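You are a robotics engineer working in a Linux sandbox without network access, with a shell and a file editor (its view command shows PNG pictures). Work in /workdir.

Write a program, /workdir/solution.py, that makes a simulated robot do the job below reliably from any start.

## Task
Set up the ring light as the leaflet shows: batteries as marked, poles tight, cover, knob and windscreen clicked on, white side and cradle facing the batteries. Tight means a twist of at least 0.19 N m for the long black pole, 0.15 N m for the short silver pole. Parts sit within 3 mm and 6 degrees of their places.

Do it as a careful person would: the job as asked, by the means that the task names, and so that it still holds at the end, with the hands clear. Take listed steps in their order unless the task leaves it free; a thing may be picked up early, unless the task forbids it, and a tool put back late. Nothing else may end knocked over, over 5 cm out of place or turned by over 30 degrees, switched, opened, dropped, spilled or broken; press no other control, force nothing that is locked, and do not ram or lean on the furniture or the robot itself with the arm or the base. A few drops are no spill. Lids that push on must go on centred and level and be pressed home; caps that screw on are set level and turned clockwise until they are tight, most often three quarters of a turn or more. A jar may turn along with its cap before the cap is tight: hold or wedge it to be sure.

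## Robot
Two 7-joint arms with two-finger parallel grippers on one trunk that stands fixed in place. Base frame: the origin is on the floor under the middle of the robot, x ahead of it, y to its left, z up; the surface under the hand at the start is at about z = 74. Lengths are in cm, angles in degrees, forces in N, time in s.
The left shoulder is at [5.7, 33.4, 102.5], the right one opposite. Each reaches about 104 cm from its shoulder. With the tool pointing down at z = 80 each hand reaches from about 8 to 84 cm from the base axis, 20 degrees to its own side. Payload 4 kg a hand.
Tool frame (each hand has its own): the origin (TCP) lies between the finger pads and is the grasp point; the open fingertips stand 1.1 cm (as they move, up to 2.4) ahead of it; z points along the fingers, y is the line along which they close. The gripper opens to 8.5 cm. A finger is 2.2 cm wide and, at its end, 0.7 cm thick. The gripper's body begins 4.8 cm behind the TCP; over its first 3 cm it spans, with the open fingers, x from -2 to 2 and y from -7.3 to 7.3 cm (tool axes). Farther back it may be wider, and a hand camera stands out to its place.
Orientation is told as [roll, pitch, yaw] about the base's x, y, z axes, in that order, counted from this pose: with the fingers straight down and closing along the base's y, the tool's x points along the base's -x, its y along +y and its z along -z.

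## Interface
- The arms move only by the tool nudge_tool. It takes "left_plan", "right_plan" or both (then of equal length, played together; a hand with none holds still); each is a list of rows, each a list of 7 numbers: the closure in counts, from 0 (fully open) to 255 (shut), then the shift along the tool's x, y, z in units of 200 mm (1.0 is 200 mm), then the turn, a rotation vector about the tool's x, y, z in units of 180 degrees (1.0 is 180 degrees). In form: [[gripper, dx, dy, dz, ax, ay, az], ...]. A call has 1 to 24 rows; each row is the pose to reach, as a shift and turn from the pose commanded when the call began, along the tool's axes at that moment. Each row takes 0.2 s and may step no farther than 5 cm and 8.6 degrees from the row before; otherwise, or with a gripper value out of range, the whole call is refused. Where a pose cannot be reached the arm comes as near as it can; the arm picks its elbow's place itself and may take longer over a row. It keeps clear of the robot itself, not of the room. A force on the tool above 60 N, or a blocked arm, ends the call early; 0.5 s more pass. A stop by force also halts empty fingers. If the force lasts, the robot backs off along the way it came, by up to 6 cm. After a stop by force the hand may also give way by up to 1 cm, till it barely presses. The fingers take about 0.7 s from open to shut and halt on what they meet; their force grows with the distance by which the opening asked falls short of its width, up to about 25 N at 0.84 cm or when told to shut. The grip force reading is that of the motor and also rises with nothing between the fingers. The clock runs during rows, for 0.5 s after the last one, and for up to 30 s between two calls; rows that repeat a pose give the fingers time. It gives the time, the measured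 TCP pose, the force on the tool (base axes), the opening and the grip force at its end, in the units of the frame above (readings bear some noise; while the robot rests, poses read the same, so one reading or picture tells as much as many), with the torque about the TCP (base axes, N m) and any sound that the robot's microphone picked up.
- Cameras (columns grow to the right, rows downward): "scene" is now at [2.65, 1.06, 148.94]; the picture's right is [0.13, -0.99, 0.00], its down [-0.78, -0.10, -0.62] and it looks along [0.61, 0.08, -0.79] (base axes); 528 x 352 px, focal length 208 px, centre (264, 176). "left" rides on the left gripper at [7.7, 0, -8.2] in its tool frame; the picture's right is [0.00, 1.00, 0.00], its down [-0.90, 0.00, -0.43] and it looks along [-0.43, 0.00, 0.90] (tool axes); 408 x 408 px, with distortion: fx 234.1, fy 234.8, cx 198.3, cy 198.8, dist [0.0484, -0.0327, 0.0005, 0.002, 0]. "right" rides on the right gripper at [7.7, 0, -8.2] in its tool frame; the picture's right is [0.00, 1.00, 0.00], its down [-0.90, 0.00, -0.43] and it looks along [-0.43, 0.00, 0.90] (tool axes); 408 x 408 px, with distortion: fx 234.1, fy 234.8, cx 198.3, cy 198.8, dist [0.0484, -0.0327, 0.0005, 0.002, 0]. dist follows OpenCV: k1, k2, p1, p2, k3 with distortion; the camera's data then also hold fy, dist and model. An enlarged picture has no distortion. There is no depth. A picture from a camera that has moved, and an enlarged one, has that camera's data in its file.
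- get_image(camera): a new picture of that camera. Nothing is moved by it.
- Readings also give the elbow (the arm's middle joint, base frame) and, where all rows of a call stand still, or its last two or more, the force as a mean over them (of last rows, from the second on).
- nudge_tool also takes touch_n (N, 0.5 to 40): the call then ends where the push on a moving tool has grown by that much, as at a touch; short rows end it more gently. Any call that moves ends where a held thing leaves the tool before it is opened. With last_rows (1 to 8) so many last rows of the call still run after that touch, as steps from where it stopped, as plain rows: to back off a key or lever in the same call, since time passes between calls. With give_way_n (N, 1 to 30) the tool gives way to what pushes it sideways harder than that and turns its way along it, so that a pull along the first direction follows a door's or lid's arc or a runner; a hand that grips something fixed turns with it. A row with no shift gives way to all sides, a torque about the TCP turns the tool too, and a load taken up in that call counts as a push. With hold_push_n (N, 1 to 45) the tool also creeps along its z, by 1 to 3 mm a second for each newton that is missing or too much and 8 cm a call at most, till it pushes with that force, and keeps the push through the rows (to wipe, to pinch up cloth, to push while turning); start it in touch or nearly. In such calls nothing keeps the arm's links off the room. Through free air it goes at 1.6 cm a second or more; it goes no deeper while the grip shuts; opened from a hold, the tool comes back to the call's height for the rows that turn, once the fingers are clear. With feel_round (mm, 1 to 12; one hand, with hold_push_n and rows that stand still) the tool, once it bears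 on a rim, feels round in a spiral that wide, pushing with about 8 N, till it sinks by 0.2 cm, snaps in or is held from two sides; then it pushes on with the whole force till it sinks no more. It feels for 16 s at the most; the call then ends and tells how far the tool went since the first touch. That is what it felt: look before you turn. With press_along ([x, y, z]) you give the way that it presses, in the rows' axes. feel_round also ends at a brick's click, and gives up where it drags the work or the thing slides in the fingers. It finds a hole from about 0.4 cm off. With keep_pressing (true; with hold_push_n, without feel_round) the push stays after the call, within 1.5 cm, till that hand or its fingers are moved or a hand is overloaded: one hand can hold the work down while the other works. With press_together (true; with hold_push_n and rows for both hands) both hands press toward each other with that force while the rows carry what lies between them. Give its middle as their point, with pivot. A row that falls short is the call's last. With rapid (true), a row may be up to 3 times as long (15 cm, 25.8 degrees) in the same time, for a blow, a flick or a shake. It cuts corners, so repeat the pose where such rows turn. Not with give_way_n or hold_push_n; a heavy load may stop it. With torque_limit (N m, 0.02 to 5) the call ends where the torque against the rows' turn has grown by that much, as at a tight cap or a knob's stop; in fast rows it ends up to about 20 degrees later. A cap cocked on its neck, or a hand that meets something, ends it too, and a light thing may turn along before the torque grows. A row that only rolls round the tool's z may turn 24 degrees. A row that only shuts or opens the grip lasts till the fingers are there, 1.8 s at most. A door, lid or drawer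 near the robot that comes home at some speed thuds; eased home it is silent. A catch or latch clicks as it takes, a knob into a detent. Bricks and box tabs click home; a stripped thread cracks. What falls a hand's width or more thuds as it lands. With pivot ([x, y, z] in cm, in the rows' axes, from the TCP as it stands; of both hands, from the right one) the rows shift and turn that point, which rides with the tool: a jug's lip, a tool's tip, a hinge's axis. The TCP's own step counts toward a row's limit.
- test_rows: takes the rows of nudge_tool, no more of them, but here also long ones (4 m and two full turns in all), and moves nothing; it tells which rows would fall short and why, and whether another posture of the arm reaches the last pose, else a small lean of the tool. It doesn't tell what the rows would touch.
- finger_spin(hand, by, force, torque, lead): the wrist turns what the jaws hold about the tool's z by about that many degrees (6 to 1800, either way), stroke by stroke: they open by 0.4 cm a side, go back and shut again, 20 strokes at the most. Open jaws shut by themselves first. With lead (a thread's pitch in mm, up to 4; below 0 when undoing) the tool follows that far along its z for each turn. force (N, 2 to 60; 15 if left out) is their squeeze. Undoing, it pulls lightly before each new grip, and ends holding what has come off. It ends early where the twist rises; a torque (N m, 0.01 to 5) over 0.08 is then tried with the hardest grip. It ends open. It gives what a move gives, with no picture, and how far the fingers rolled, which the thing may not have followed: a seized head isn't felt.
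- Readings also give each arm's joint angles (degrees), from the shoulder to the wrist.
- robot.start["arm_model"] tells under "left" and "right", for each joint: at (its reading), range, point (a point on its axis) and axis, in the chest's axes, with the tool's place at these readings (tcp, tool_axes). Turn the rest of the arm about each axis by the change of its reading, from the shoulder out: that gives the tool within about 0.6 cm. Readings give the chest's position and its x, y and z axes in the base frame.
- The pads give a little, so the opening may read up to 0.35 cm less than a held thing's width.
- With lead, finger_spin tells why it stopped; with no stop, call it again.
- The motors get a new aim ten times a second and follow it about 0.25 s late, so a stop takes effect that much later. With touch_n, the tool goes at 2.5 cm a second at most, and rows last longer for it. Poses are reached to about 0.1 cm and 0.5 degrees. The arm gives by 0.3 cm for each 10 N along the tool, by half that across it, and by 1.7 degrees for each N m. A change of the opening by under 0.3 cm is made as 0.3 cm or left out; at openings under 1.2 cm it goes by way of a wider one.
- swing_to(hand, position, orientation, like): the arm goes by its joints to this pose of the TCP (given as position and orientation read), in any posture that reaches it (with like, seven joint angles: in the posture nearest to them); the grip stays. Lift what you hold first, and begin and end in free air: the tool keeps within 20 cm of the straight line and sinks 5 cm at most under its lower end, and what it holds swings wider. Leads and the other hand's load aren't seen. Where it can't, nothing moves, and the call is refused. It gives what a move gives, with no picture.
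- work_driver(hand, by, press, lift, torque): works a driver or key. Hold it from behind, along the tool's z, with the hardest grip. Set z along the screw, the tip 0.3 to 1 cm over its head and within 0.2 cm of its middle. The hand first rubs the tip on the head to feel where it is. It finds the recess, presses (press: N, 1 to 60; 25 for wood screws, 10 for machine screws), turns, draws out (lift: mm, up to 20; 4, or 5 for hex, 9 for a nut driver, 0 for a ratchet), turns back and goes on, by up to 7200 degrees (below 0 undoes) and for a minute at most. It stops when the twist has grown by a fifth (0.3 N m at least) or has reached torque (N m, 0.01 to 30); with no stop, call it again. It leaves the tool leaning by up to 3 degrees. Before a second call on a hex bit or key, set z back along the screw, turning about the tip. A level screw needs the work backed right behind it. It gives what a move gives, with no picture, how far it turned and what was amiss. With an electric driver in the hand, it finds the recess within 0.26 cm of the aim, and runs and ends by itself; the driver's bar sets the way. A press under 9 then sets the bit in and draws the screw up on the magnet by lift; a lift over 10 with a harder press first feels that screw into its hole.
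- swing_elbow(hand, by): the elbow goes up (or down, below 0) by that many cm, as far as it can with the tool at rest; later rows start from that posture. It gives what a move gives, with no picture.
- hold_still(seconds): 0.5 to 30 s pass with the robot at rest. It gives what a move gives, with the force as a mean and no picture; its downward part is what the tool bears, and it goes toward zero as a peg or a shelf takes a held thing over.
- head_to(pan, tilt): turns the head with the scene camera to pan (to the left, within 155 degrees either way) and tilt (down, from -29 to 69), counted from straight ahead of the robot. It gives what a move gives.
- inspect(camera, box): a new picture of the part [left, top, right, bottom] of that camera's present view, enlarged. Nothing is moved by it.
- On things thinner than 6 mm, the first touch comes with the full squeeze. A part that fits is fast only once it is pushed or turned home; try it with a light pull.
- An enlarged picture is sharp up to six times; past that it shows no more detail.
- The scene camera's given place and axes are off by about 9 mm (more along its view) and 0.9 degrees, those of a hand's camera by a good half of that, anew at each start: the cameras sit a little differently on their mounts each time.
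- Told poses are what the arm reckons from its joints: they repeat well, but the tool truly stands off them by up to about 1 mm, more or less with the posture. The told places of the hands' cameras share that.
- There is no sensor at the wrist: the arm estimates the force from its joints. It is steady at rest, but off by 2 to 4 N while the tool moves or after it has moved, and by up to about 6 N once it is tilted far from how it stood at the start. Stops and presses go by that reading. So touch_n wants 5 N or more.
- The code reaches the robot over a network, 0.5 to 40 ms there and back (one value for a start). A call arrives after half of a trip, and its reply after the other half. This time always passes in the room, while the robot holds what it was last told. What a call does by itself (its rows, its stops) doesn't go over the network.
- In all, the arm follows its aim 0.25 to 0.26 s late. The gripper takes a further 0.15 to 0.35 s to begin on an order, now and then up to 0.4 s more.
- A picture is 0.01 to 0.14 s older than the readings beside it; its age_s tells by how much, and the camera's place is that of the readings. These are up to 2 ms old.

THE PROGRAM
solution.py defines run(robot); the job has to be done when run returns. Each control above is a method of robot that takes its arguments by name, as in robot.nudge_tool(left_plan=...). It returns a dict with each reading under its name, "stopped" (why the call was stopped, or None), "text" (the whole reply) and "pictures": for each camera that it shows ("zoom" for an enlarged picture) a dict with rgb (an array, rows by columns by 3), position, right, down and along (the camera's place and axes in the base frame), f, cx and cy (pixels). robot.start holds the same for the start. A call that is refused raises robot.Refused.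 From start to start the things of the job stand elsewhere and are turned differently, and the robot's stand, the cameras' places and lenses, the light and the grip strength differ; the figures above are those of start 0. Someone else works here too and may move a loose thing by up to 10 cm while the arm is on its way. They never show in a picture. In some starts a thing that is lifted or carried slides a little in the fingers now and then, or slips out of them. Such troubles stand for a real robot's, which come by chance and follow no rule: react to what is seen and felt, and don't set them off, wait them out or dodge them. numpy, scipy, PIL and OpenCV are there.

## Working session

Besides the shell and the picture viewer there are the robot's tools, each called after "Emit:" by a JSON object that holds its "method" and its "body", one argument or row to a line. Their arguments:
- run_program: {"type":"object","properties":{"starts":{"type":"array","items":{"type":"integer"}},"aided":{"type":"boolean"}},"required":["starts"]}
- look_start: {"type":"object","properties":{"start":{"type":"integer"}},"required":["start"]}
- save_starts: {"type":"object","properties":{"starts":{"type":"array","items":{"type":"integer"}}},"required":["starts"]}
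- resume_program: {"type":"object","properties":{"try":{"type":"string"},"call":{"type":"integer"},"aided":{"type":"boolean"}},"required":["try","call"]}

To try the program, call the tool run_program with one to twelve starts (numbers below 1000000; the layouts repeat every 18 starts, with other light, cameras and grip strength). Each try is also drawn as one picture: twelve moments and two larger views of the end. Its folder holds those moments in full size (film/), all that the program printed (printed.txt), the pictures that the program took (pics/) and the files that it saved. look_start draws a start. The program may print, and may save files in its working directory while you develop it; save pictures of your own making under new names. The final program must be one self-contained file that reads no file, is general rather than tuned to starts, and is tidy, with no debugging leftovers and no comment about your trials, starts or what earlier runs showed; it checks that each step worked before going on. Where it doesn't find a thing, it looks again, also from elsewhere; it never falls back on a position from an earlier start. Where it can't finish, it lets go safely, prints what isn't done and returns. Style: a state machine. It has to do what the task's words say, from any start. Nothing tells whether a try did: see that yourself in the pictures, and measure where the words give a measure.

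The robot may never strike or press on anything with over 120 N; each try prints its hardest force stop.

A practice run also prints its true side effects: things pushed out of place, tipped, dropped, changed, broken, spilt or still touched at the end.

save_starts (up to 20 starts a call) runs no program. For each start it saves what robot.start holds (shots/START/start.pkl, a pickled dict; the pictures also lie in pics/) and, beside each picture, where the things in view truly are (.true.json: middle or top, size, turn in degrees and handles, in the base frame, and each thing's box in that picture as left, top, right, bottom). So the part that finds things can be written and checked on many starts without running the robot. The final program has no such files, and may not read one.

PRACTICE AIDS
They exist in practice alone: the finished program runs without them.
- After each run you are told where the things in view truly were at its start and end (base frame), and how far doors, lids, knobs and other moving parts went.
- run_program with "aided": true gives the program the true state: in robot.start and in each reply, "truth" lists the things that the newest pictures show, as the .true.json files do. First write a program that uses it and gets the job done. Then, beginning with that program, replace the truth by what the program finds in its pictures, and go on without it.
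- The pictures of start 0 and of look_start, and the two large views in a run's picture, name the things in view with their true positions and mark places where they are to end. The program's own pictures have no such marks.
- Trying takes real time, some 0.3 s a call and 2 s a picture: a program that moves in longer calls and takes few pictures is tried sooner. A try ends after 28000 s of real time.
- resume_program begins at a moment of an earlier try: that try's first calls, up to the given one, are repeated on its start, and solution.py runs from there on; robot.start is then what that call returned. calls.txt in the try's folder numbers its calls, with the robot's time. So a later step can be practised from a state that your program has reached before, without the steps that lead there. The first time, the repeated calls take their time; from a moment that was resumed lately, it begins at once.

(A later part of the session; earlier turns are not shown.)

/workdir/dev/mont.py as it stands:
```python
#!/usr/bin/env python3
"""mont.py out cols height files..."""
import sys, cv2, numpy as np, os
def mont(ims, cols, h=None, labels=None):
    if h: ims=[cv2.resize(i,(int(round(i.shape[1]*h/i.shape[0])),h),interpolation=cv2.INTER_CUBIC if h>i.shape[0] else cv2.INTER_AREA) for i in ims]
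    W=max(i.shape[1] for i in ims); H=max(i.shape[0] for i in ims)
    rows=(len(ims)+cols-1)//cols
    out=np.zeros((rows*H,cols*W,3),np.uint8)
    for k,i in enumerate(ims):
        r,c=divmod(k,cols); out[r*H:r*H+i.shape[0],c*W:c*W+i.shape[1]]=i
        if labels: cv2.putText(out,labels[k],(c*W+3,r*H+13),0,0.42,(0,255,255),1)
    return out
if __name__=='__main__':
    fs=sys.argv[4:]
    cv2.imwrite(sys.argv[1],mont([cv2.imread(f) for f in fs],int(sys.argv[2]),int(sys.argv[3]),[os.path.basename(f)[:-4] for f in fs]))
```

```bash
cd /workdir && cat src/c_arm.py src/d_view.py
```

```text
# ----------------------------------------------------------------------------- the arms

SIDES = {'left': 1, 'right': -1}
TOOL_DOWN = np.diag([-1.0, 1.0, -1.0])
ROW_SHIFT, ROW_TURN, CALL_ROWS = 4.5, 8.0, 24


class Setback(Exception):
    """A motion didn't go as planned."""


class Dropped(Setback):
    """The held part left the fingers."""


class Link:
    """Passes calls to the robot, and keeps the newest readings and the count of snaps heard."""

    def __init__(self, robot):
        self.robot, self.readings, self.snaps = robot, robot.start, 0

    def call(self, control, **arguments):
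        try:
            reply = getattr(self.robot, control)(**arguments)
        except self.robot.Refused as refusal:
            raise Setback(f'{control} was refused: {refusal}') from refusal
        if 'left_position' in reply:
            self.readings = reply
        self.snaps += 'snap' in str(reply.get('heard'))
        return reply


class Arm:
    """One arm: its readings, a model of its reach, and its motions."""

    def __init__(self, link, side):
        self.link, self.side, self.sign = link, side, SIDES[side]
        model = link.robot.start['arm_model'][side]
        points = np.array(model['point'] + [model['tcp']]) + link.readings['chest position']
        self.shoulder = np.append(points[0, :2], points[1, 2])
        self.upper, self.fore, self.hand = length(points[[3, 5, 7]] - points[[1, 3, 5]])
        self.span = self.upper + self.fore - 0.55
        self.closure = 0
        self.load = None

    def reading(self, name):
        return np.array(self.link.readings[f'{self.side}_{name}'], float)

    @property
    def pose(self):
        axes = Rotation.from_euler('xyz', self.reading('orientation'), degrees=True).as_matrix()
        return frame(axes @ TOOL_DOWN, self.reading('position'))

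    @property
    def opening(self):
        return round(float(self.reading('opening')), 2)

    def balls(self):
        """Balls in the base frame that fill the whole arm as it stands."""
        hand, pose, elbow = hand_balls(round(self.opening, 1)), self.pose, self.reading('elbow')
        links = np.vstack([np.linspace(apply(pose, -self.hand * EZ), elbow, 9),
                           np.linspace(elbow, self.shoulder, 11)])
        return np.vstack([np.column_stack([apply(pose, hand[:, :3]), hand[:, 3]]),
                          np.column_stack([links, np.full(len(links), 6.0)])])

    # The model takes the elbow to stand straight above the line from shoulder to wrist.

    def wrist_offsets(self, poses):
        return poses[..., :3, 3] - self.hand * poses[..., :3, 2] - self.shoulder

    def postures(self, poses):
        """Per pose: the arm's heading, the pitch of upper arm and forearm, and the wrist's three angles."""
        offset = self.wrist_offsets(poses)
        distance = length(offset)

        def corner(near, far):
            return np.arccos(np.clip((near ** 2 + distance ** 2 - far ** 2) / (2 * near * distance), -1, 1))

        bearing, slope = np.arctan2(offset[:, 1], offset[:, 0]), np.arccos(offset[:, 2] / distance)
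        upper, fore = slope - corner(self.upper, self.fore), slope + corner(self.fore, self.upper)
        forearm = Rotation.from_euler('ZY', np.column_stack([bearing, fore])).as_matrix()
        wrist = forearm.transpose(0, 2, 1) @ poses[:, :3, :3]
        return np.degrees(np.column_stack([
            bearing, upper, fore, np.arctan2(wrist[:, 1, 2], wrist[:, 0, 2]),
            np.arccos(np.clip(wrist[:, 2, 2], -1, 1)), np.arctan2(-wrist[:, 2, 1], wrist[:, 2, 0])]))

    def strain(self, poses):
        """Per pose: how awkward it is for the arm, infinite where it is out of reach."""
        distance = length(self.wrist_offsets(poses))
        twist, bend, roll = np.abs(self.postures(poses)[:, 3:]).T
        strain = (ramp(twist, 50, 120) + 2 * ramp(bend, 35, 10) + 2 * ramp(bend, 95, 112)
                  + 2 * ramp(roll, 115, 160) + roll / 600 + ramp(distance, self.span - 1.5, self.span) / 2)
        possible = (distance > 32) & (distance <= self.span) & (bend > 10) & (bend < 112)
        return np.where(possible & (twist < 120) & (roll < 160), strain, np.inf)

    def drawn_in(self, poses):
        """The poses, shifted level toward the shoulder as far as the arm's length asks."""
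        offset, poses = self.wrist_offsets(poses), poses.copy()
        excess = length(offset[:, :2]) - np.sqrt(np.maximum(self.span ** 2 - offset[:, 2] ** 2, 0))
        poses[:, :2, 3] -= np.maximum(excess, 0)[:, None] * unit(offset[:, :2])
        return poses

    def turning(self, start, goal, shares):
        """Orientations between two poses that the wrist passes without meeting its stops."""
        first, last = self.postures(np.array([start, goal]))
        angles = first + np.outer(shares, last - first)
        forearm = Rotation.from_euler('ZY', angles[:, [0, 2]], degrees=True)
        return (forearm * Rotation.from_euler('ZYZ', angles[:, 3:] + (0, 0, 180), degrees=True)).as_matrix()

    def rows(self, poses):
        steps = invert(self.pose) @ np.array(poses)
        return [[self.closure, *map(float, step[:3, 3] / 20), *map(float, turn_of(step) / 180)] for step in steps]

    def can_follow(self, poses):
        """Asks the robot whether the arm, as it stands, gets through these poses."""
        rows = self.rows(np.array(poses)[thinned(len(poses), CALL_ROWS)])
        return 'fall short' not in self.link.call('test_rows', **{f'{self.side}_plan': rows})['text']

    def play(self, rows, **options):
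        """Plays one call of rows; tells whether it ended at a touch that was asked for."""
        stopped = self.link.call('nudge_tool', **{f'{self.side}_plan': rows}, **options)['stopped'] or ''
        if 'left the tool' in stopped:
            raise Dropped(stopped)
        if stopped and 'as was asked' not in stopped and 'feel_round' not in options:
            raise Setback(stopped)
        return bool(stopped)

    def follow(self, poses, **options):
        """Goes through poses that lie one row apart; tells whether it ended at a touch."""
        for part in np.array_split(np.array(poses), -(-len(poses) // (CALL_ROWS - 3))):
            if self.play(self.rows([*line(self.pose, part[0], ROW_SHIFT + 0.4, ROW_TURN + 0.5), *part[1:]]),
                         **options):
                return True
        return False

    def move(self, goal, step=2.0, **options):
        return self.follow(line(self.pose, goal, step, ROW_TURN), **options)

    def swing(self, goal):
        """Goes to a pose by the joints, into the posture that the model assumes."""
        bearing, upper, fore, twist, bend, roll = self.postures(goal[None])[0]
        joints = [-self.sign * bearing, upper, 0, fore - upper, self.sign * twist, bend, self.sign * roll]
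        angles = Rotation.from_matrix(goal[:3, :3] @ TOOL_DOWN).as_euler('xyz', degrees=True)
        self.link.call('swing_to', hand=self.side, position=goal[:3, 3].tolist(),
                       orientation=angles.tolist(), like=[float(joint) for joint in joints])

    def set_opening(self, opening):
        closure = int(np.clip(round(255 * (1 - opening / WIDE_OPEN)), 0, 255))
        if closure != self.closure:
            self.closure = closure
            self.link.call('nudge_tool', **{f'{self.side}_plan': [[closure, 0, 0, 0, 0, 0, 0]]})


# ----------------------------------------------------------------------------- pictures

# For each colour: its ln(red / green) and ln(blue / green), their spread, and the
# brightness (white is 1) at which it is ruled out and at which it is fully likely.
COLOURS = {
    'green': ((-0.55, -0.36), 0.20, (0.05, 0.15)),
    'orange': ((0.55, -0.72), 0.19, (0.15, 0.30)),
    'red': ((0.95, -0.27), 0.28, (0.15, 0.30)),
    'yellow': ((0.28, -1.50), 0.40, (0.20, 0.40)),
    'teal': ((-0.90, 0.00), 0.27, (0.05, 0.15)),
    'wood': ((0.19, -0.37), 0.09, (0.25, 0.45)),
    'grey': ((0.00, 0.07), 0.04, (0.25, 0.45)),
    'white': ((0.00, 0.00), 0.15, (0.35, 0.55)),
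    'dark': ((0.02, -0.03), 0.17, (0.72, 0.42)),
    'metal': ((0.05, -0.10), 0.50, (0.10, 0.40)),
}
DIRECTIONS = 8


class Camera:
    """What is learnt of a camera: how far it sits off its told place, and how it shows white."""

    def __init__(self, name):
        self.name, self.error, self.whites = name, np.zeros(6), []

    def learn_white(self, rgb):
        pixels = rgb[::4, ::4].reshape(-1, 3) + 4.0
        tint = length(np.log(pixels[:, [0, 2]] / pixels[:, 1:2]))
        pale = pixels[(tint < 0.2) & (pixels[:, 1] > 100) & (pixels.max(axis=1) < 250)]
        if len(pale) > 500:
            self.whites.append(np.median(pale / pale[:, 1:2], axis=0) * np.median(pale[:, 1]))

    @property
    def white(self):
        return np.median(self.whites, axis=0) if self.whites else np.full(3, 175.0)


class View:
    """An enlarged (so undistorted) picture, and how the robot stood when it was taken."""

    def __init__(self, camera, picture, arms):
        self.camera, self.rgb, self.f = camera, picture['rgb'], float(picture['f'])
        self.middle = np.array([picture['cx'], picture['cy']]) - 0.5
        self.size = np.array(self.rgb.shape[1::-1])
        self.offset, self.maps, self.pads = np.zeros(6), {}, None
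        self.balls = np.vstack([arm.balls() for arm in arms.values()])
        if camera.name in arms:
            arm = arms[camera.name]
            self.told = arm.pose @ CAMERA_MOUNT
            self.pads = Body('pads', finger_pads(arm.opening), arm.pose)
        else:
            self.told = frame_along(picture['along'], picture['right'], picture['position'])

    @property
    def pose(self):
        return self.told @ nudge(self.camera.error + self.offset)

    def project(self, points):
        """The pixels of points and their depths."""
        local = apply(invert(self.pose), points)
        return local[..., :2] / np.maximum(local[..., 2:], 0.1) * self.f + self.middle, local[..., 2]

    def contains(self, pixels, border=3):
        return np.all((pixels > border) & (pixels < self.size - 1 - border), axis=-1)

    def at(self, image, pixels):
        index = np.clip(np.rint(pixels), 0, self.size - 1).astype(int)
        return image[index[..., 1], index[..., 0]]

    def sees(self, points, bodies=()):
        """Per point: whether it is in the picture and hidden neither by the robot nor by the bodies."""
        pixels, depth = self.project(points)
        seen = self.contains(pixels) & (depth > 2) & (depth < self.at(self.robot_depth, pixels))
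        eye = self.pose[:3, 3]
        for body in bodies:
            if seen.any():
                seen[seen] = ~body.hides(points[seen] + 0.3 * unit(eye - points[seen]), eye, 0.03)
        return seen

    def robot_depth(self):
        """Per pixel: the depth at which the robot itself is in the way."""
        depth = np.full(self.rgb.shape[:2], 1e3, np.float32)
        centres, radii = apply(invert(self.pose), self.balls[:, :3]), self.balls[:, 3] + 0.1
        angles = np.pi * spread(1.0, 0.14)
        for index in np.argsort(-centres[:, 2]):
            centre, radius = centres[index], radii[index]
            if centre[2] > 0.5 and length(centre) > radius + 1:
                across, shrink = unit(np.cross(centre, EX)), 1 - (radius / length(centre)) ** 2
                circle = np.outer(np.cos(angles), across) + np.outer(np.sin(angles), np.cross(unit(centre), across))
                rim = centre * shrink + radius * np.sqrt(shrink) * circle
                pixels = rim[:, :2] / np.maximum(rim[:, 2:], 0.3) * self.f + self.middle
                cv2.fillConvexPoly(depth, np.clip(np.rint(pixels), -9000, 9000).astype(np.int32),
                                   float(centre[2] - radius))
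        return depth

    def tone(self):
        return cv2.GaussianBlur(np.sqrt(self.rgb + np.float32(10)), (0, 0), 0.8)

    def likely(self, colour):
        """Per pixel: how well it matches a colour, from 0 to 1."""
        if colour not in self.maps and colour in COLOURS:
            centre, scatter, brightness = COLOURS[colour]
            rgb = (self.tone ** 2 - 6) / self.camera.white.astype(np.float32)
            miss = sum((np.log(rgb[..., channel] / rgb[..., 1]) - value) ** 2
                       for channel, value in zip((0, 2), centre))
            self.maps[colour] = np.exp(-0.5 * miss / scatter ** 2) * ramp(rgb.max(axis=2), *brightness)
        return self.maps.get(colour, np.broadcast_to(np.float32(1), self.rgb.shape[:2]))

    def edge_maps(self, reach):
        """Per direction and pixel: how clear an edge lies within reach pixels, from 0 to 255."""
        if reach not in self.maps:
            dx, dy = (cv2.Sobel(self.tone, -1, *order, scale=1 / 8) for order in ((1, 0), (0, 1)))
            xx, xy, yy = dot(dx, dx), dot(dx, dy), dot(dy, dy)
            angles = np.pi * np.arange(DIRECTIONS, dtype=np.float32) / DIRECTIONS
            slopes = np.array([np.sqrt(np.abs(c * c * xx + 2 * c * s * xy + s * s * yy))
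                               for c, s in zip(np.cos(angles), np.sin(angles))])
            across = np.maximum(slopes - np.roll(slopes, DIRECTIONS // 2, axis=0) - 0.03, 0)
            disc = cv2.getStructuringElement(cv2.MORPH_ELLIPSE, (2 * reach - 1,) * 2)
            self.maps[reach] = np.array([
                cv2.GaussianBlur(cv2.dilate((255 * edge / (edge + 0.12)).astype(np.uint8), disc), (0, 0), reach / 2)
                for edge in across])
        return self.maps[reach]

    def nearest_edges(self, pixels, normals, scatter):
        """Per sample: how far along its normal the picture's edge lies, and how sure that is."""
        steps = np.arange(-int(3 * scatter + 3), int(3 * scatter + 4))
        spots = (pixels[:, None] + steps[:, None] * normals[:, None]).astype(np.float32)
        along = (normals[:, None, ::-1] * (-1.5, 1.5)).astype(np.float32)
        profile = sum(cv2.remap(self.tone, spots + side * along, None, cv2.INTER_LINEAR,
                                borderMode=cv2.BORDER_REPLICATE) for side in (-1, 0, 1)) / 3
        slope = length(profile[:, 2:] - profile[:, :-2]) / 2
        before, here, after = slope[:, :-2], slope[:, 1:-1], slope[:, 2:]
        peak = (here >= before) & (here > after) & (here > 0.08)
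        offset = steps[2:-2] + np.where(peak, (before - after) / np.minimum(before - 2 * here + after, -1e-6) / 2, 0)
        weight = peak * here ** 2 / (here ** 2 + 0.09) * np.exp(-0.5 * (offset / scatter) ** 2)
        total = weight.sum(axis=1)
        return (weight * offset).sum(axis=1) / (total + 1e-9), total / (total + 0.2)


# ----------------------------------------------------------------------------- fitting shapes to edges

# How far a pose may stray in a fit: along and about the axes, as standard deviations.
FREE = (1.0, 1.0, 1.0, 15, 15, 15)
LEVEL = (1.0, 1.0, 0.02, 0.1, 0.1, 15)
FIXED = (1e-3,) * 6
MOUNT_SLACK = (0.5, 0.5, 0.7, 0.7, 0.7, 0.7)
VIEW_SLACK = (0.03, 0.03, 0.03, 0.06, 0.06, 0.06)
NARROWING = (0.35, 0.25, 0.18, 0.12, 0.08, 0.05, 0.04)


class Sighting:
    """The edges of one body that one view shows."""

    def __init__(self, body, view, others=()):
        self.body, self.view = body, view
        index, points, normals, outline = body.shape.visible_edges(apply(invert(body.pose), view.pose[:3, 3]))
        placed = apply(body.pose, points)
        if body is view.pads:
            seen = view.contains(view.project(placed)[0]) & (points[:, 2] > body.shape.high[2] - 2.5)
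        else:
            seen = view.sees(placed, [other for other in others if other is not body])
        self.points, self.normals, self.outline = points[seen], normals[seen], outline[seen]
        self.tangents, self.colours = body.shape.rows[index[seen], 3:6], body.shape.colours[index[seen]]

    def measure(self, scatter):
        """Per sample: the edge's miss in pixels, its weight, and its gradients by body and camera pose."""
        view, camera = self.view, self.view.pose
        relative = invert(camera) @ self.body.pose
        local = apply(relative, self.points)
        across = np.cross(local, self.tangents @ relative[:3, :3].T)
        scale = view.f / local[:, 2:]
        gradient = across / length(across[:, :2])[:, None] * scale
        miss, sure = view.nearest_edges(local[:, :2] * scale + view.middle, unit(across[:, :2]),
                                        max(0.9, scatter * scale.mean()))
        placed = gradient @ camera[:3, :3].T
        lever = apply(self.body.pose, self.points) - self.body.centre
        return (miss, sure, np.hstack([placed, np.radians(np.cross(lever, placed))]),
                -np.hstack([gradient, np.radians(np.cross(local, gradient))]), max(0.8, 0.035 * scale.mean()))

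    def agreement(self):
        """Per outline sample: how well the picture bears it out with an edge and the right colour."""
        miss, sure, _, _, noise = self.measure(0.06)
        inside = self.view.project(apply(self.body.pose, self.points - 0.27 * self.normals))[0]
        colour = np.zeros(len(miss))
        for name in set(self.colours):
            colour[self.colours == name] = self.view.at(self.view.likely(name), inside[self.colours == name])
        return (np.minimum(sure / 0.7, 1) * np.exp(-0.25 * (miss / noise) ** 2) * (0.3 + 0.7 * colour))[self.outline]


def sightings(bodies, views, others):
    found = [Sighting(body, view, others) for body in bodies for view in views if within_view(body, view)]
    return [sighting for sighting in found if len(sighting.points) > 4]


def within_view(body, view):
    pixel, depth = view.project(body.centre)
    return depth > 3 and view.contains(pixel, -view.f * body.shape.radius / depth)


def support(body, views, others=()):
    """How well the views bear out a body's pose, from 0 to 1, and on how many edge samples that rests."""
    votes = np.concatenate([[], *[sighting.agreement() for sighting in sightings([body], views, others)]])
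    return votes.sum() / (len(votes) + 4), len(votes)


def stiffness(slack, axes=np.eye(3)):
    """The information matrix of a slack that is given along some axes."""
    both = np.kron(np.eye(2), axes)
    return both @ np.diag(1 / np.square(slack)) @ both.T


def fit(priors, views, others=(), scatters=NARROWING, adjust=None):
    """Moves bodies onto the edges in the views.

    priors maps each body to the stiffness that ties it to its present pose. With adjust='views'
    each view's pose may give a little as well, and with adjust='cameras' also the cameras' mounts.
    """
    cameras = list(dict.fromkeys(view.camera for view in views)) if adjust == 'cameras' else []
    free = [*priors, *(views if adjust else ()), *cameras]
    slots = {thing: np.arange(6) + 6 * number for number, thing in enumerate(free)}
    strayed = {body: np.zeros(6) for body in priors}
    for number, scatter in enumerate(scatters):
        if number % 3 == 0:
            seen = sightings(priors, views, [*priors, *others])
            seen += [Sighting(view.pads, view) for view in views if cameras and view.pads]
        normal, target = np.zeros((6 * len(free),) * 2), np.zeros(6 * len(free))
        for sighting in (sighting for sighting in seen if len(sighting.points)):
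            miss, sure, by_body, by_camera, noise = sighting.measure(scatter)
            terms = [(slots[thing], gradient) for thing, gradient in (
                (sighting.body, by_body), (sighting.view, by_camera), (sighting.view.camera, by_camera))
                if thing in slots]
            columns, gradients = np.concatenate([t[0] for t in terms]), np.hstack([t[1] for t in terms])
            weighted = gradients.T * sure / (3 * noise ** 2)
            normal[np.ix_(columns, columns)] += weighted @ gradients
            target[columns] += weighted @ miss
        ties = [(body, priors[body], strayed[body]) for body in priors]
        ties += [(view, stiffness(VIEW_SLACK), view.offset) for view in views if adjust]
        ties += [(camera, stiffness(MOUNT_SLACK), camera.error) for camera in cameras]
        for thing, tie, state in ties:
            normal[np.ix_(slots[thing], slots[thing])] += tie
            target[slots[thing]] -= tie @ state
        step = np.linalg.solve(normal, target)
        for thing, _, state in ties:
            state += step[slots[thing]]
        for body in priors:
            change = step[slots[body]]
            body.pose = shift(*change[:3]) @ turned_about(body.pose, body.centre, change[3:])
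```

```bash
cd /workdir && cat src/e_search.py dev/ds.py dev/t1.py dev/d1.py
```

```text
# ----------------------------------------------------------------------------- finding things

TABLE_HEIGHT = 74.0
WORK_AREA = ((28.0, -72.0), (96.0, 72.0))
SUPPORTS = ('foot', 'battery board', 'ring board')
BOX_STANCES = (EZ, -EZ, EY, -EY, EX, -EX)

# For round parts: the angles between axis and vertical at which they rest on a level surface,
# and those at which they are looked for on a step.
ROUND_STANCES = {
    'battery': ((90, 0), (65, 78, 102, 115)),
    'knob': ((0, 90, 180), (18, 36, 65, 115, 150)),
    'black pole': ((0, 90), (60, 70, 80, 100, 110, 120)),
    'silver pole': ((0, 90), (62, 76, 104, 118)),
    'microphone': ((0, 90), (60, 70, 80, 100, 110)),
    'windscreen': ((0, 90, 180), (25, 60, 120, 150)),
}


def stances(name):
    """The directions, in a thing's own axes, that point up when it rests level and when it leans."""
    if name in ROUND_STANCES:
        return [[turn(angle * EY)[:3, 2] for angle in angles] for angles in ROUND_STANCES[name]]
    return ([EZ] if name in SUPPORTS else BOX_STANCES), []


def is_slab(solid):
    return isinstance(solid, Box) and solid.half[:2].min() > 5


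def likeness(shape, axes, origins, views, masks, tolerance):
    """Scores many poses of a shape by the edges and colours along its outline."""
    usable = np.flatnonzero(shape.kinds != 'hole')
    picked = usable[thinned(len(usable), 56 if shape.radius < 5 else 110)]
    point, tangent, face_a, face_b = (shape.rows[picked, i:i + 3].astype(np.float32) for i in (0, 3, 6, 9))
    radius, colours = shape.rows[picked, 12].astype(np.float32), shape.colours[picked]
    sideways = np.cross(face_a + face_b * (shape.kinds[picked, None] == 'edge'), tangent)
    total, count = np.zeros(len(axes)), np.zeros(len(axes))
    centres = origins + axes @ shape.centre
    for view, mask in zip(views, masks):
        camera, (pixels, depth) = view.pose, view.project(centres)
        hopeful = np.flatnonzero(view.contains(pixels, -30) & (depth > 4) & (total > 0.22 * count - 3))
        if not len(hopeful):
            continue
        edges = view.edge_maps(max(1, round(tolerance * view.f / np.median(depth[hopeful]))))
        for batch in np.array_split(hopeful, len(hopeful) // 1500 + 1):
            rotation = (camera[:3, :3].T @ axes[batch]).astype(np.float32)
            origin = ((origins[batch] - camera[:3, 3]) @ camera[:3, :3]).astype(np.float32)
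            eye = -np.einsum('nij,ni->nj', rotation, origin)
            x, y, z = (rotation @ point.T + origin[:, :, None]).transpose(1, 0, 2)
            tx, ty, tz = (rotation @ tangent.T).transpose(1, 0, 2)
            a, b, side = (eye @ v.T - dot(point, v) for v in (face_a, face_b, sideways))
            nx, ny = y * tz - z * ty, z * tx - x * tz
            direction = np.rint(np.arctan2(ny, nx) * (DIRECTIONS / np.pi)).astype(int) % DIRECTIONS
            size, scale = np.copysign(np.sqrt(nx * nx + ny * ny) + 1e-6, side + 1e-6), view.f / np.maximum(z, 1)

            def pixel(outward):
                return tuple(np.clip((centre + outward * normal / size) * scale + float(middle + 0.5), 0, most - 1)
                             .astype(int) for centre, normal, middle, most
                             in zip((y, x), (ny, nx), view.middle[::-1], view.rgb.shape))

            inside = pixel(radius - 0.35)
            seen = ((a * b < 0) | (shape.kinds[picked] != 'edge')) & mask[inside]
            colour = np.empty(seen.shape, np.float32)
            for name in set(colours):
                own = colours == name
                colour[:, own] = view.likely(name)[inside[0][:, own], inside[1][:, own]]
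            total[batch] += (seen * edges[(direction, *pixel(radius))] * (0.3 + 0.7 * colour)).sum(axis=1) / 255
            count[batch] += seen.sum(axis=1)
    return total / (count + len(picked) / 2)


def open_pixels(view, bodies, colour=None):
    """Per pixel: whether it shows neither the robot nor a known thing, slabs of other colours aside."""
    mask, eye = (view.robot_depth > 150).astype(np.uint8), view.pose[:3, 3]
    for body in (body for body in bodies if within_view(body, view)):
        for solid in body.shape.all_solids:
            if not is_slab(solid) or solid.colour == colour:
                for piece in solid.pieces():
                    pixels, depth = view.project(apply(body.pose @ solid.pose, piece))
                    if depth.min() > 1:
                        cv2.fillConvexPoly(mask, cv2.convexHull(np.rint(pixels).astype(np.int32)), 0)
    mask[[0, -1]] = mask[:, [0, -1]] = 0
    return mask.astype(bool)


class Search:
    """Tries a thing in all its stances and headings all over an area, and fits the best poses."""

    def __init__(self, name, views, known, table, area=WORK_AREA):
        self.name, self.shape, self.views, self.known, self.table = name, SHAPES[name], views, known, table
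        self.cell = 0.9 if name in SUPPORTS else 0.6
        self.corner = np.append(area[0], table)
        self.counts = np.ceil((np.array(area[1]) - area[0]) / self.cell).astype(int)
        self.masks = [open_pixels(view, known, self.shape.solids[0].colour) for view in views]
        self.layers = {}

    def terrain(self):
        """Per cell: the height above the table of what a part may rest on."""
        cells = np.stack(np.meshgrid(*map(np.arange, self.counts), [0], indexing='ij'), axis=-1)[:, :, 0]
        heights = np.zeros(self.counts, np.float32)
        for body in self.known if self.name not in SUPPORTS else ():
            for solid in body.shape.solids:
                top = solid.pose[2, 3] + solid.half[2]
                if body.name in (*SUPPORTS, 'cover') and solid.half[:2].max() > 3:
                    local = apply(invert(body.pose), self.corner + self.cell * cells)
                    local[..., 2] = top - 0.1
                    over = solid.distance(local) < 0.05
                    heights[over] = np.maximum(heights[over], body.pose[2, 3] + top - self.table)
        return heights

    def layer(self, colour, level):
        """Per cell, at a height: the share of the views that show a colour there."""
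        if (colour, level) not in self.layers:
            votes = np.zeros((*self.counts, 2), np.float32)
            for view, mask in zip(self.views, self.masks):
                if (colour, view) not in self.layers:
                    likely = view.likely(colour) * (view.edge_maps(6).mean(axis=0) / 110 if colour == 'metal' else 1)
                    self.layers[colour, view] = np.dstack([np.minimum(likely, 1) * mask, mask]).astype(np.float32)
                plane = (invert(view.pose) @ shift(*self.corner + level * self.cell * EZ))[:3, [1, 0, 3]]
                lens = np.array([[view.f, 0, view.middle[0]], [0, view.f, view.middle[1]], [0, 0, 1]])
                votes += cv2.warpPerspective(self.layers[colour, view], lens @ plane * (self.cell, self.cell, 1),
                                             tuple(map(int, self.counts[::-1])),
                                             flags=cv2.WARP_INVERSE_MAP | cv2.INTER_LINEAR)
            self.layers[colour, level] = votes[..., 0] / (votes[..., 1] + 0.6)
        return self.layers[colour, level]

    def moved(self, grid, offset):
        """A grid as it reads at an offset from each cell."""
        warp = np.array([[1, 0, offset[1] / self.cell], [0, 1, offset[0] / self.cell]])
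        return cv2.warpAffine(grid, warp, grid.shape[::-1], flags=cv2.WARP_INVERSE_MAP | cv2.INTER_NEAREST)

    def candidates(self, most):
        """The resting poses at which the thing's core has the right colours in most views."""
        shape, terrain, found = self.shape, self.terrain(), []
        cores = [(point, solid.colour) for solid in shape.solids if solid.half.min() > 0.2 and solid.half.max() > 0.8
                 for point in apply(solid.pose, solid.core())]
        cores = [cores[index] for index in thinned(len(cores), 12)]
        hull = np.vstack([apply(solid.pose, piece) for solid in shape.solids for piece in solid.pieces()])
        level, leaning = stances(self.name)
        for number, up in enumerate([*level, *leaning]):
            spun = self.name in ROUND_STANCES and abs(up[2]) > 0.99
            for yaw in 180 * spread(1.0, 2.0 if spun else min(0.17, 0.55 * self.cell / shape.radius), 90):
                axes = (turn(yaw * EZ) @ invert(frame_along(up, EX)))[:3, :3]
                offsets = (hull - shape.centre) @ axes.T
                under = [(self.moved(terrain, offset), offset[2]) for offset in underside(offsets)]
                height = np.max([ground - depth for ground, depth in under], axis=0)
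                possible = np.ptp([ground for ground, _ in under], axis=0) > (0.3 if number >= len(level) else -1)
                levels, score = np.rint(height / self.cell).astype(int), np.zeros(self.counts, np.float32)
                for base in np.unique(levels[possible]):
                    for point, colour in cores:
                        offset = axes @ (point - shape.centre)
                        layer = self.layer(colour, base + round(offset[2] / self.cell))
                        score += (levels == base) * self.moved(layer, offset) / len(cores)
                cells = np.argwhere(possible & (score > 0.25))
                centres = self.corner + np.column_stack([cells * self.cell, height[tuple(cells.T)]])
                found.append((score[tuple(cells.T)], np.broadcast_to(axes.astype(np.float32), (len(cells), 3, 3)),
                              centres - axes @ shape.centre))
        score, axes, origins = (np.concatenate(column) for column in zip(*found))
        best = np.argsort(-score)[:most]
        return axes[best], origins[best]

    def results(self, seeds=8):
        """Pairs of support and body, the best first."""
        colour = self.shape.solids[0].colour
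        axes, origins = self.candidates(60000 if colour == 'metal' else 12000)
        score, found = likeness(self.shape, axes, origins, self.views, self.masks, 0.6 * self.cell), []
        centres = origins + axes @ self.shape.centre
        while len(found) < seeds and score.max(initial=0) > 0.15:
            best = score.argmax()
            body = Body(self.name, self.shape, frame_along(axes[best][:, 2], axes[best][:, 0], origins[best]))
            body.coarse = score[best]  # dev
            alike = dot(axes[:, :, 2], axes[best, :, 2]) if self.name in ROUND_STANCES else \
                (np.einsum('nij,ij->n', axes, axes[best]) - 1) / 2
            near = length(centres - centres[best])
            score *= np.where(near < 2.5, np.where((near < 1.4) & (alike > 0.85), 0, 0.93), 1)
            fit({body: stiffness(LEVEL if self.name in SUPPORTS else FREE)}, self.views, self.known)
            found.append((support(body, self.views, self.known)[0] * self.plausible(body), body))
        return sorted(found, key=lambda pair: -pair[0])

    def plausible(self, body):
        """Whether the body is sunk neither into the table nor into a known thing."""
        core = np.vstack([apply(body.pose @ solid.pose, solid.core()) for solid in body.shape.solids[:1]])
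        room = min([core[:, 2].min() - self.table] + [other.distance(core).min() for other in self.known])
        return room > 0.4 * body.shape.solids[0].half.min()


def underside(offsets):
    """The lowest of the points in each square of a coarse grid."""
    order = np.argsort(offsets[:, 2] + 1e-3 * length(offsets[:, :2]))
    squares = np.rint(offsets[order, :2] / max(1.5, np.abs(offsets[:, :2]).max() / 2))
    return offsets[order[np.unique(squares, axis=0, return_index=True)[1]]]
"""offline access to the survey datasets"""
import os
os.environ['OMP_NUM_THREADS']=os.environ['OPENBLAS_NUM_THREADS']='1'
import pickle,glob,sys,time
sys.path.insert(0,'/workdir/dev')
from mont import mont
def log(*a): pass
for f in sorted(glob.glob('/workdir/src/[a-y]_*.py')): exec(compile(open(f).read(),f,'exec'))
cv2.setNumThreads(1)
np.set_printoptions(precision=2,suppress=True,linewidth=200)
NAMES={'ring light foot':'foot','crossbar':'crossbar','small light ring':'ring','phone cradle':'cradle','microphone':'microphone','battery':'battery','battery cover':'cover','dimmer knob':'knob','long black pole':'black pole','short silver pole':'silver pole','foam windscreen':'windscreen','battery parts board':'battery board','ring parts board':'ring board'}
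def dataset(s):
    d=pickle.load(open(glob.glob(f'/workdir/runs/01[678]_start{s}/shots.pkl')[0],'rb'))
    class R: start=d['start']
    link=Link(R); arms={k:Arm(link,k) for k in SIDES}; cams={k:Camera(k) for k in('left','right','scene')}; views=[]
    for c in d['shots']:
        link.readings=c['read']; v=View(cams[c['cam']],c,arms); v.tag=c['tag']; views.append(v)
        if v.tag=='survey': v.camera.learn_white(v.rgb)
    return views,[dict(t,name=NAMES[t['name']]) for t in d['truth'] if t['name'] in NAMES],cams,arms
def miss(b,truth):
    c=[t for t in truth if t['name']==b.name]
    t=min(c,key=lambda t:length(t['centre']-b.centre)); return b.centre-t['centre'],t
def draw(v,bodies,around=None,r=6,size=200):
    im=v.rgb[:,:,::-1].copy(); k=1; o=np.zeros(2)
    if around is not None:
        p,z=v.project(np.array(around,float)); w=r*v.f/z; k=size/2/w; o=p-w
        im=cv2.warpAffine(im,np.array([[k,0,-k*o[0]],[0,k,-k*o[1]]]),(size,size),flags=cv2.INTER_CUBIC)
    for b in bodies:
        for s in ([Sighting(b,v)] if b is v.pads else sightings([b],[v],bodies)):
            for u in (v.project(apply(b.pose,s.points))[0]-o)*k: cv2.circle(im,(int(u[0]*16),int(u[1]*16)),9,(255,0,255),-1,cv2.LINE_AA,4)
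    return im
exec(open('/workdir/dev/ds.py').read())
for s in map(int,sys.argv[1:]):
    allv,truth,cams,arms=dataset(s); views=[v for v in allv if v.tag=='survey']; known=[]; print('== start',s)
    for name in('foot','battery board','ring board','ring','cradle','crossbar','cover','windscreen','knob','battery','battery','battery','black pole','microphone','silver pole'):
        t=time.time(); res=Search(name,views,known,74.0).results(); t1=time.time()-t
        if not res: print(name,'none'); continue
        b=res[0][1]; known.append(b)
        if name in SUPPORTS:
            fit({k:stiffness((1,1,.3,.2,.2,5)) for k in known},views,scatters=(.7,.6,.5,.4)+NARROWING if name=='foot' else NARROWING,adjust='cameras')
        e,tr=miss(b,truth); wrong=[r[0] for r in res if length(miss(r[1],truth)[0])>2.5]
        print('%-14s %.1fs %.1fs sup %.2f/%.2f n%d coarse %.2f'%(name,t1,time.time()-t-t1,res[0][0],*support(b,views,known),b.coarse),e,'yaw %.0f/%.0f tilt %.0f/%d'%(heading(b.pose[:,2 if name=='battery' else 0]),tr['yaw'],angle_between(b.pose[:3,2],EZ),tr['tilt']),'wrong',np.array(wrong[:1]),'BAD' if length(e)>.35 else '')
    for c in cams.values(): print(c.name,c.error)

import pickle,time,os
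np.set_printoptions(precision=2,suppress=True,linewidth=200)
def looking(eye,target,side):
    """tool pose whose camera is at eye, looks at target and stands out toward side"""
    along=unit(np.subtract(target,eye)); return frame_along(along,np.cross(along,side),eye)@invert(CAMERA_MOUNT)
def survey_poses(s,y0=0):
    m=np.array([1,s,1])
    return [looking(np.array(e)*m+y0*EY,np.array(t)*m+y0*EY,np.array(d)*m) for e,t,d in(
        ((56,6,109),(62,26,74),(0,-1,0)),((69,12,110),(54,8,74),(1,0,0)),((78,28,110),(63,26,74),(1,0,0)),((62,44,109),(62,22,74),(0,1,0)),((38,48,114),(64,-4,84),(-.4,1,0)))]
def run(robot):
    LOG=open('log.txt','w'); log=lambda *a: print(*a,file=LOG,flush=True)
    link=Link(robot); arms={s:Arm(link,s) for s in SIDES}; shots=[]; truth={}
    def shot(cam,box,tag):
        t=time.time(); r=link.call('inspect',camera=cam,box=[int(v) for v in box]); c=dict(r['pictures']['zoom'])
        c.update(cam=cam,tag=tag,read={k:v for k,v in link.readings.items() if k not in('pictures','text','truth')}); shots.append(c)
        for x in r.get('truth') or []: truth[x['name'],tuple(np.round(x['centre'][:2]))]=x
        log('shot',cam,tag,'%.1f'%(time.time()-t))
    c=robot.start['pictures']['scene']; y0=c['position'][1]+c['along'][1]*(74-c['position'][2])/c['along'][2]
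    for s,a in arms.items():
        T=a.pose; T[2,3]=108; a.move(T,4); shot(s,[0,0,408,408],'survey')
        a.swing(survey_poses(a.sign,y0)[-1]); log('swing',link.readings['t'],a.reading('joint angles'))
    for s,a in arms.items():
        P=list(a.drawn_in(np.array(survey_poses(a.sign,y0))))
        for G in P[-2::-1]+P[-1:]:
            S=a.pose; q=a.postures(np.array([S,G])); n=int(max(length(G[:3,3]-S[:3,3])/4.4,abs(q[0]-q[1])[[0,3,4,5]].sum()/9,1))+1
            while True:
                sh=np.arange(1,n+1)/n; poses=np.array([frame(R,S[:3,3]+k*(G[:3,3]-S[:3,3])) for R,k in zip(a.turning(S,G,sh),sh)])
                if max(length(turn_of(invert(p)@q_)) for p,q_ in zip(poses,poses[1:]))<8: break
                n+=1
            if G is P[0]: t=time.time(); log(link.call('test_rows',**{s+'_plan':a.rows(poses[-24:])})['text'],time.time()-t)
            a.follow(poses); log(s,link.readings['t'],a.pose[:3,3]-G[:3,3],a.reading('joint angles'),q[1],a.strain(G[None]))
            shot(s,[0,0,408,408],'survey')
    c=robot.start['pictures']['scene']
    def head(p,w,tag):
        d=np.array(p)-c['position']; z=d@c['along']; u=np.array([d@c['right'],d@c['down']])/z*c['f']+[c['cx'],c['cy']]; w=max(29.5,w/z*c['f'])
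        shot('scene',[u[0]-1.5*w,u[1]-w,u[0]+1.5*w,u[1]+w],tag)
    for y in(y0-24,y0+24): head((60,y,76),23,'survey')
    for x in list(truth.values()):
        if x['name'] in('ring light foot','microphone','dimmer knob','short silver pole'):
            r=max(x['size'])*.7; head(x['centre'],r,x['name'])
            for s,a in arms.items():
                p=apply(invert(a.pose@CAMERA_MOUNT),x['centre']); w=max(34,r/p[2]*234); u=np.clip(p[:2]/p[2]*234+200,w,408-w); shot(s,[*(u-w),*(u+w)],x['name'])
    for s,a in arms.items():
        a.set_opening(2.5); shot(s,[90,180,310,400],'pads')
    a.set_opening(0); log('grip',a.reading('grasp_force'),link.readings['t'])
    pickle.dump(dict(shots=shots,truth=list(truth.values()),start={k:v for k,v in robot.start.items() if k!='truth'}),open('shots.pkl','wb'))
```

```bash
cd /workdir && cat dev/lib0.py dev/lib1.py dev/exp.sh dev/mont.py | head -220; ls runs/017_start18 runs/017_start18/* | head -80; ls v | head -100
```

```text
import time, os, pickle
import numpy as np, cv2
from scipy.spatial.transform import Rotation as Rot
R0=np.diag([-1.,1.,-1.])
def rpy(a): return Rot.from_euler('xyz',a,degrees=True).as_matrix()@R0
class B:
    def __init__(s,robot):
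        s.r=robot; s.last=robot.start; s.grip={'left':0,'right':0}
    def pose(s,h): return np.array(s.last[h+'_position'],float), rpy(s.last[h+'_orientation'])
    def move(s,goals,**kw):
        while True:
            n=1; d={}
            for h,(p,R) in goals.items():
                p0,Ra=s.pose(h)
                dp=Ra.T@(np.array(p)-p0); rv=Rot.from_matrix(Ra.T@R).as_rotvec(degrees=True)
                d[h]=(dp,rv); n=max(n,int(np.ceil(max(np.linalg.norm(dp)/4.5,np.linalg.norm(rv)/8))))
            m=min(n,24)
            pl={h+'_plan':[[s.grip[h],*map(float,dp*k/n/20),*map(float,rv*k/n/180)] for k in range(1,m+1)] for h,(dp,rv) in d.items()}
            s.last=s.r.nudge_tool(**pl,**kw)
            if m==n or s.last['stopped']: return s.last
def unit(v): v=np.asarray(v,float); return v/np.linalg.norm(v)
def Rz(a): return Rot.from_euler('z',a,degrees=True).as_matrix()
def Ry(a): return Rot.from_euler('y',a,degrees=True).as_matrix()
def Rx(a): return Rot.from_euler('x',a,degrees=True).as_matrix()
def wrap(a): return (a+180)%360-180
LIM=np.array([175,126,175,145,175,117,175.])
def iks(h,p,R,swivels=(0,15,-15,30,-30,50,-50)):
    sg=1 if h=='left' else -1
    S=np.array([6,33*sg,102.5]);a,b=42.08,31.43
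    W=np.array(p)-30.95*R[:,2];d=np.linalg.norm(W-S)
    if d>a+b-0.1 or d<25: return []
    u=(W-S)/d; up=unit(np.array([0,0,1.])-u*u[2]); sd=np.cross(up,u)*sg
    x=(a*a-b*b+d*d)/(2*d); r=np.sqrt(a*a-x*x); out=[]
    for sw in swivels:
        E=x*u+r*(np.cos(np.radians(sw))*up+np.sin(np.radians(sw))*sd)
        az=np.degrees(np.arctan2(E[1],E[0])); q2=np.degrees(np.arccos(E[2]/a))
        if abs(wrap(az-np.degrees(np.arctan2(u[1],u[0]))))>100: az=wrap(az+180);q2=-q2
        M=Rz(az)@Ry(q2); f=M.T@(W-S-E)/b
        q3=np.degrees(np.arctan2(f[1],f[0]));q4=np.degrees(np.arccos(np.clip(f[2],-1,1)))
        N=(M@Rz(q3)@Ry(q4)).T@R@Rz(180)
        q5,q6,q7=np.degrees([np.arctan2(N[1,2],N[0,2]),np.arccos(np.clip(N[2,2],-1,1)),np.arctan2(N[2,1],-N[2,0])])
        for q in ([-sg*az,q2,sg*q3,q4,sg*q5,q6,sg*q7],[-sg*az,q2,sg*q3,q4,wrap(sg*q5+180),-q6,wrap(sg*q7+180)]):
            q=np.array(q)
            if np.all(abs(q)<LIM-3): out.append((abs(sw)+0.3*abs(q[4]),q))
    return [q for c,q in sorted(out,key=lambda t:t[0])]
def to_rpy(R): return Rot.from_matrix(R@R0).as_euler('xyz',degrees=True)
CAMP=np.array([7.7,0,-8.2]); CAMR=np.array([[0,1,0],[-.9028,0,-.43],[-.43,0,.9028]]).T
def lookpose(target,dist,az,el,roll=0):
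    """camera at azimuth az, elevation el from target; fingers below the view when roll=0"""
    d=Rz(az)@Ry(-el)@np.array([1.,0,0]); along=-d; right=Rz(az)@np.array([0,1.,0]); down=np.cross(along,right)
    C=np.c_[right,down,along]@Rz(roll); R=C@CAMR.T
    u,_,vt=np.linalg.svd(R);R=u@vt
    return np.array(target)+dist*d-R@CAMP,R
LOG=open('log.txt','w') if os.getcwd().startswith('/workdir/runs') else None
np.set_printoptions(precision=2,suppress=True,linewidth=200)
def log(*a): print(*a,file=LOG,flush=True)
class B(B):
    shots=[]
    def swing(s,h,p,R):
        q=iks(h,p,R)
        if not q: log('noik',h,p); return False
        t=time.time();t0=s.last['t']
        try: s.last=s.r.swing_to(hand=h,position=list(map(float,p)),orientation=list(map(float,to_rpy(R))),like=list(map(float,q[0])))
        except s.r.Refused as e: log('refused',e); return False
        pp,RR=s.pose(h)
        log('swing',h,'%.1f %.1f'%(time.time()-t,s.last['t']-t0),q[0].round(),np.round(s.last[h+'_joint angles']),pp-p,s.last['stopped'])
        return True
    def shot(s,h,tag,box=None):
        r=s.r.get_image(camera=h) if box is None else s.r.inspect(camera=h,box=[int(v) for v in box])
        c=dict(list(r['pictures'].values())[0]); c['tag']=tag;c['hand']=h;c['read']={k:v for k,v in s.last.items() if k not in('pictures','text','truth')}
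        c['truth']=r.get('truth'); c['text']=r['text']
        s.shots.append(c); return c
    def zoom(s,h,tag,target,radius):
        p,R=s.pose(h); c=(R@CAMR).T@(np.array(target)-p-R@CAMP)
        u=c[:2]/c[2]*234.1+198.5; w=min(203,max(34,radius/c[2]*234.1)); u=np.clip(u,w,408-w)
        return s.shot(h,tag,[u[0]-w,u[1]-w,u[0]+w,u[1]+w])
    def save(s): pickle.dump(s.shots,open('shots.pkl','wb'))
# experiment helpers on 4x4 poses (after a_geometry + lib0)
def DOWN(yaw,p=(0,0,0)): return frame(rpy([0,0,yaw]),p)
def P(x,y,z,yaw): return shift(x,y,z)@turn((0,0,yaw))
class X(B):
    def __init__(s,robot):
        B.__init__(s,robot); s.n=0
    def T(s,h): p,R=s.pose(h); return frame(R,p)
    def rep(s,h,tag):
        r=s.last; extra={k:v for k,v in r.items() if not k.startswith(('left','right','chest','head ','stops','stopped in')) and k not in('t','text','pictures','truth','stopped')}
        log('%-9s t=%.1f'%(tag,r['t']),np.array(r[h+'_position']),np.array(r[h+'_orientation']),'F',np.array(r[h+'_contact_force']),'M',np.array(r[h+'_ft_torque']),'w',r[h+'_opening'],r[h+'_grasp_force'],'q7',round(r[h+'_joint angles'][6]),extra or "",(r["stopped"] or "").replace("stopped in row","row")[:110])
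    def mv(s,h,T,tag=None,**k):
        s.move({h:(T[:3,3],T[:3,:3])},**k)
        e=length(s.T(h)[:3,3]-T[:3,3])
        if tag or s.last['stopped'] or e>.3: s.rep(h,tag or 'mv%.1f'%e)
    def g(s,h,c,tag=None):
        s.grip[h]=c; s.last=s.r.nudge_tool(**{h+'_plan':[[c,0,0,0,0,0,0]]})
        if tag: s.rep(h,tag)
    def w(s,h,cm,tag=None): s.g(h,int(255*(1-cm/8.5)),tag)
    def press(s,h,f,rows=8,tag='press',**k):
        s.last=s.r.nudge_tool(**{h+'_plan':[[s.grip[h],0,0,0,0,0,0]]*rows},hold_push_n=f,**k); s.rep(h,tag+str(f))
    def pick(s,h,T,w,c=255,up=100):
        s.grip[h]=int(255*(1-w/8.5)); U=T.copy();U[2,3]=up
        s.mv(h,U); s.mv(h,T@shift(z=-3)); s.mv(h,T,touch_n=8); s.g(h,c,'grip'); s.mv(h,shift(z=4)@T); s.mv(h,U)
    def away(s,h,w,up=100):
        s.w(h,w); T=s.T(h); s.mv(h,T@shift(z=-3)); U=s.T(h);U[2,3]=max(up,U[2,3]); s.mv(h,U)
    def head(s,tag,target,radius):
        c=s.r.start['pictures']['scene'] if 'scene' in s.r.start.get('pictures',{}) else s.cam()
        d=np.array(target)-c['position']; z=d@c['along']; u=np.array([d@c['right'],d@c['down']])/z*c['f']+[c['cx'],c['cy']]; w=max(29.5,radius/z*c['f'])
        s.r.inspect(camera='scene',box=[int(u[0]-1.5*w),int(u[1]-w),int(u[0]+1.5*w),int(u[1]+w)])
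    def cam(s):
        if not hasattr(s,'_c'): s._c=s.r.get_image(camera='scene')['pictures']['scene']
        return s._c
    def truth(s,*names):
        r=s.r.get_image(camera='scene')
        for t in r.get('truth',[]):
            if any(n in t['name'] for n in names): log('   truth',t['name'],t['centre'],t['yaw'],t['tilt'],{k:v for k,v in t.items() if k not in('name','centre','yaw','tilt','size','box','foot_top_z')})

    def where(s,h,name,near):
        r=s.r.get_image(camera=h); c=[t for t in r['truth'] if t['name']==name]
        t=min(c,key=lambda t:length(np.array(t['centre'][:2])-near[:2])); log('where',name,t['centre'],t['yaw'],t['tilt'])
        return np.array(t['centre']),t['yaw']
#!/bin/bash
# exp.sh file : builds an experiment as solution.py
cd /workdir; cat src/a_geometry.py dev/lib0.py <(echo 'def unit(v): v=np.asarray(v,float); return v/np.maximum(np.linalg.norm(v,axis=-1,keepdims=True),1e-12)') dev/lib1.py $1 > solution.py
#!/usr/bin/env python3
"""mont.py out cols height files..."""
import sys, cv2, numpy as np, os
def mont(ims, cols, h=None, labels=None):
    if h: ims=[cv2.resize(i,(int(round(i.shape[1]*h/i.shape[0])),h),interpolation=cv2.INTER_CUBIC if h>i.shape[0] else cv2.INTER_AREA) for i in ims]
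    W=max(i.shape[1] for i in ims); H=max(i.shape[0] for i in ims)
    rows=(len(ims)+cols-1)//cols
    out=np.zeros((rows*H,cols*W,3),np.uint8)
    for k,i in enumerate(ims):
        r,c=divmod(k,cols); out[r*H:r*H+i.shape[0],c*W:c*W+i.shape[1]]=i
        if labels: cv2.putText(out,labels[k],(c*W+3,r*H+13),0,0.42,(0,255,255),1)
    return out
if __name__=='__main__':
    fs=sys.argv[4:]
    cv2.imwrite(sys.argv[1],mont([cv2.imread(f) for f in fs],int(sys.argv[2]),int(sys.argv[3]),[os.path.basename(f)[:-4] for f in fs]))
runs/017_start18/calls.txt
runs/017_start18/film.png
runs/017_start18/log.txt
runs/017_start18/printed.txt
runs/017_start18/shots.pkl
runs/017_start18/solution.py

runs/017_start18:
calls.txt
film
film.png
log.txt
pics
printed.txt
shots.pkl
solution.py

runs/017_start18/film:
00_0s.png
01_12s.png
02_24s.png
03_24s.png
04_30s.png
05_38s.png
06_44s.png
07_49s.png
08_57s.png
09_57s.png
10_63s.png
11_64s.png

runs/017_start18/pics:
000_left.json
000_left.png
000_right.json
000_right.png
000_scene.json
000_scene.png
002_zoom.json
002_zoom.png
006_zoom.json
006_zoom.png
010_zoom.json
010_zoom.png
013_zoom.json
013_zoom.png
015_zoom.json
015_zoom.png
018_zoom.json
018_zoom.png
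022_zoom.json
022_zoom.png
025_zoom.json
025_zoom.png
027_zoom.json
027_zoom.png
030_zoom.json
030_zoom.png
033_zoom.json
033_zoom.png
037_zoom.json
037_zoom.png
038_zoom.json
038_zoom.png
039_zoom.json
039_zoom.png
040_zoom.json
040_zoom.png
041_zoom.json
041_zoom.png
042_zoom.json
042_zoom.png
043_zoom.json
043_zoom.png
044_zoom.json
044_zoom.png
045_zoom.json
045_zoom.png
046_zoom.json
046_zoom.png
a.png
b.png
c.png
```

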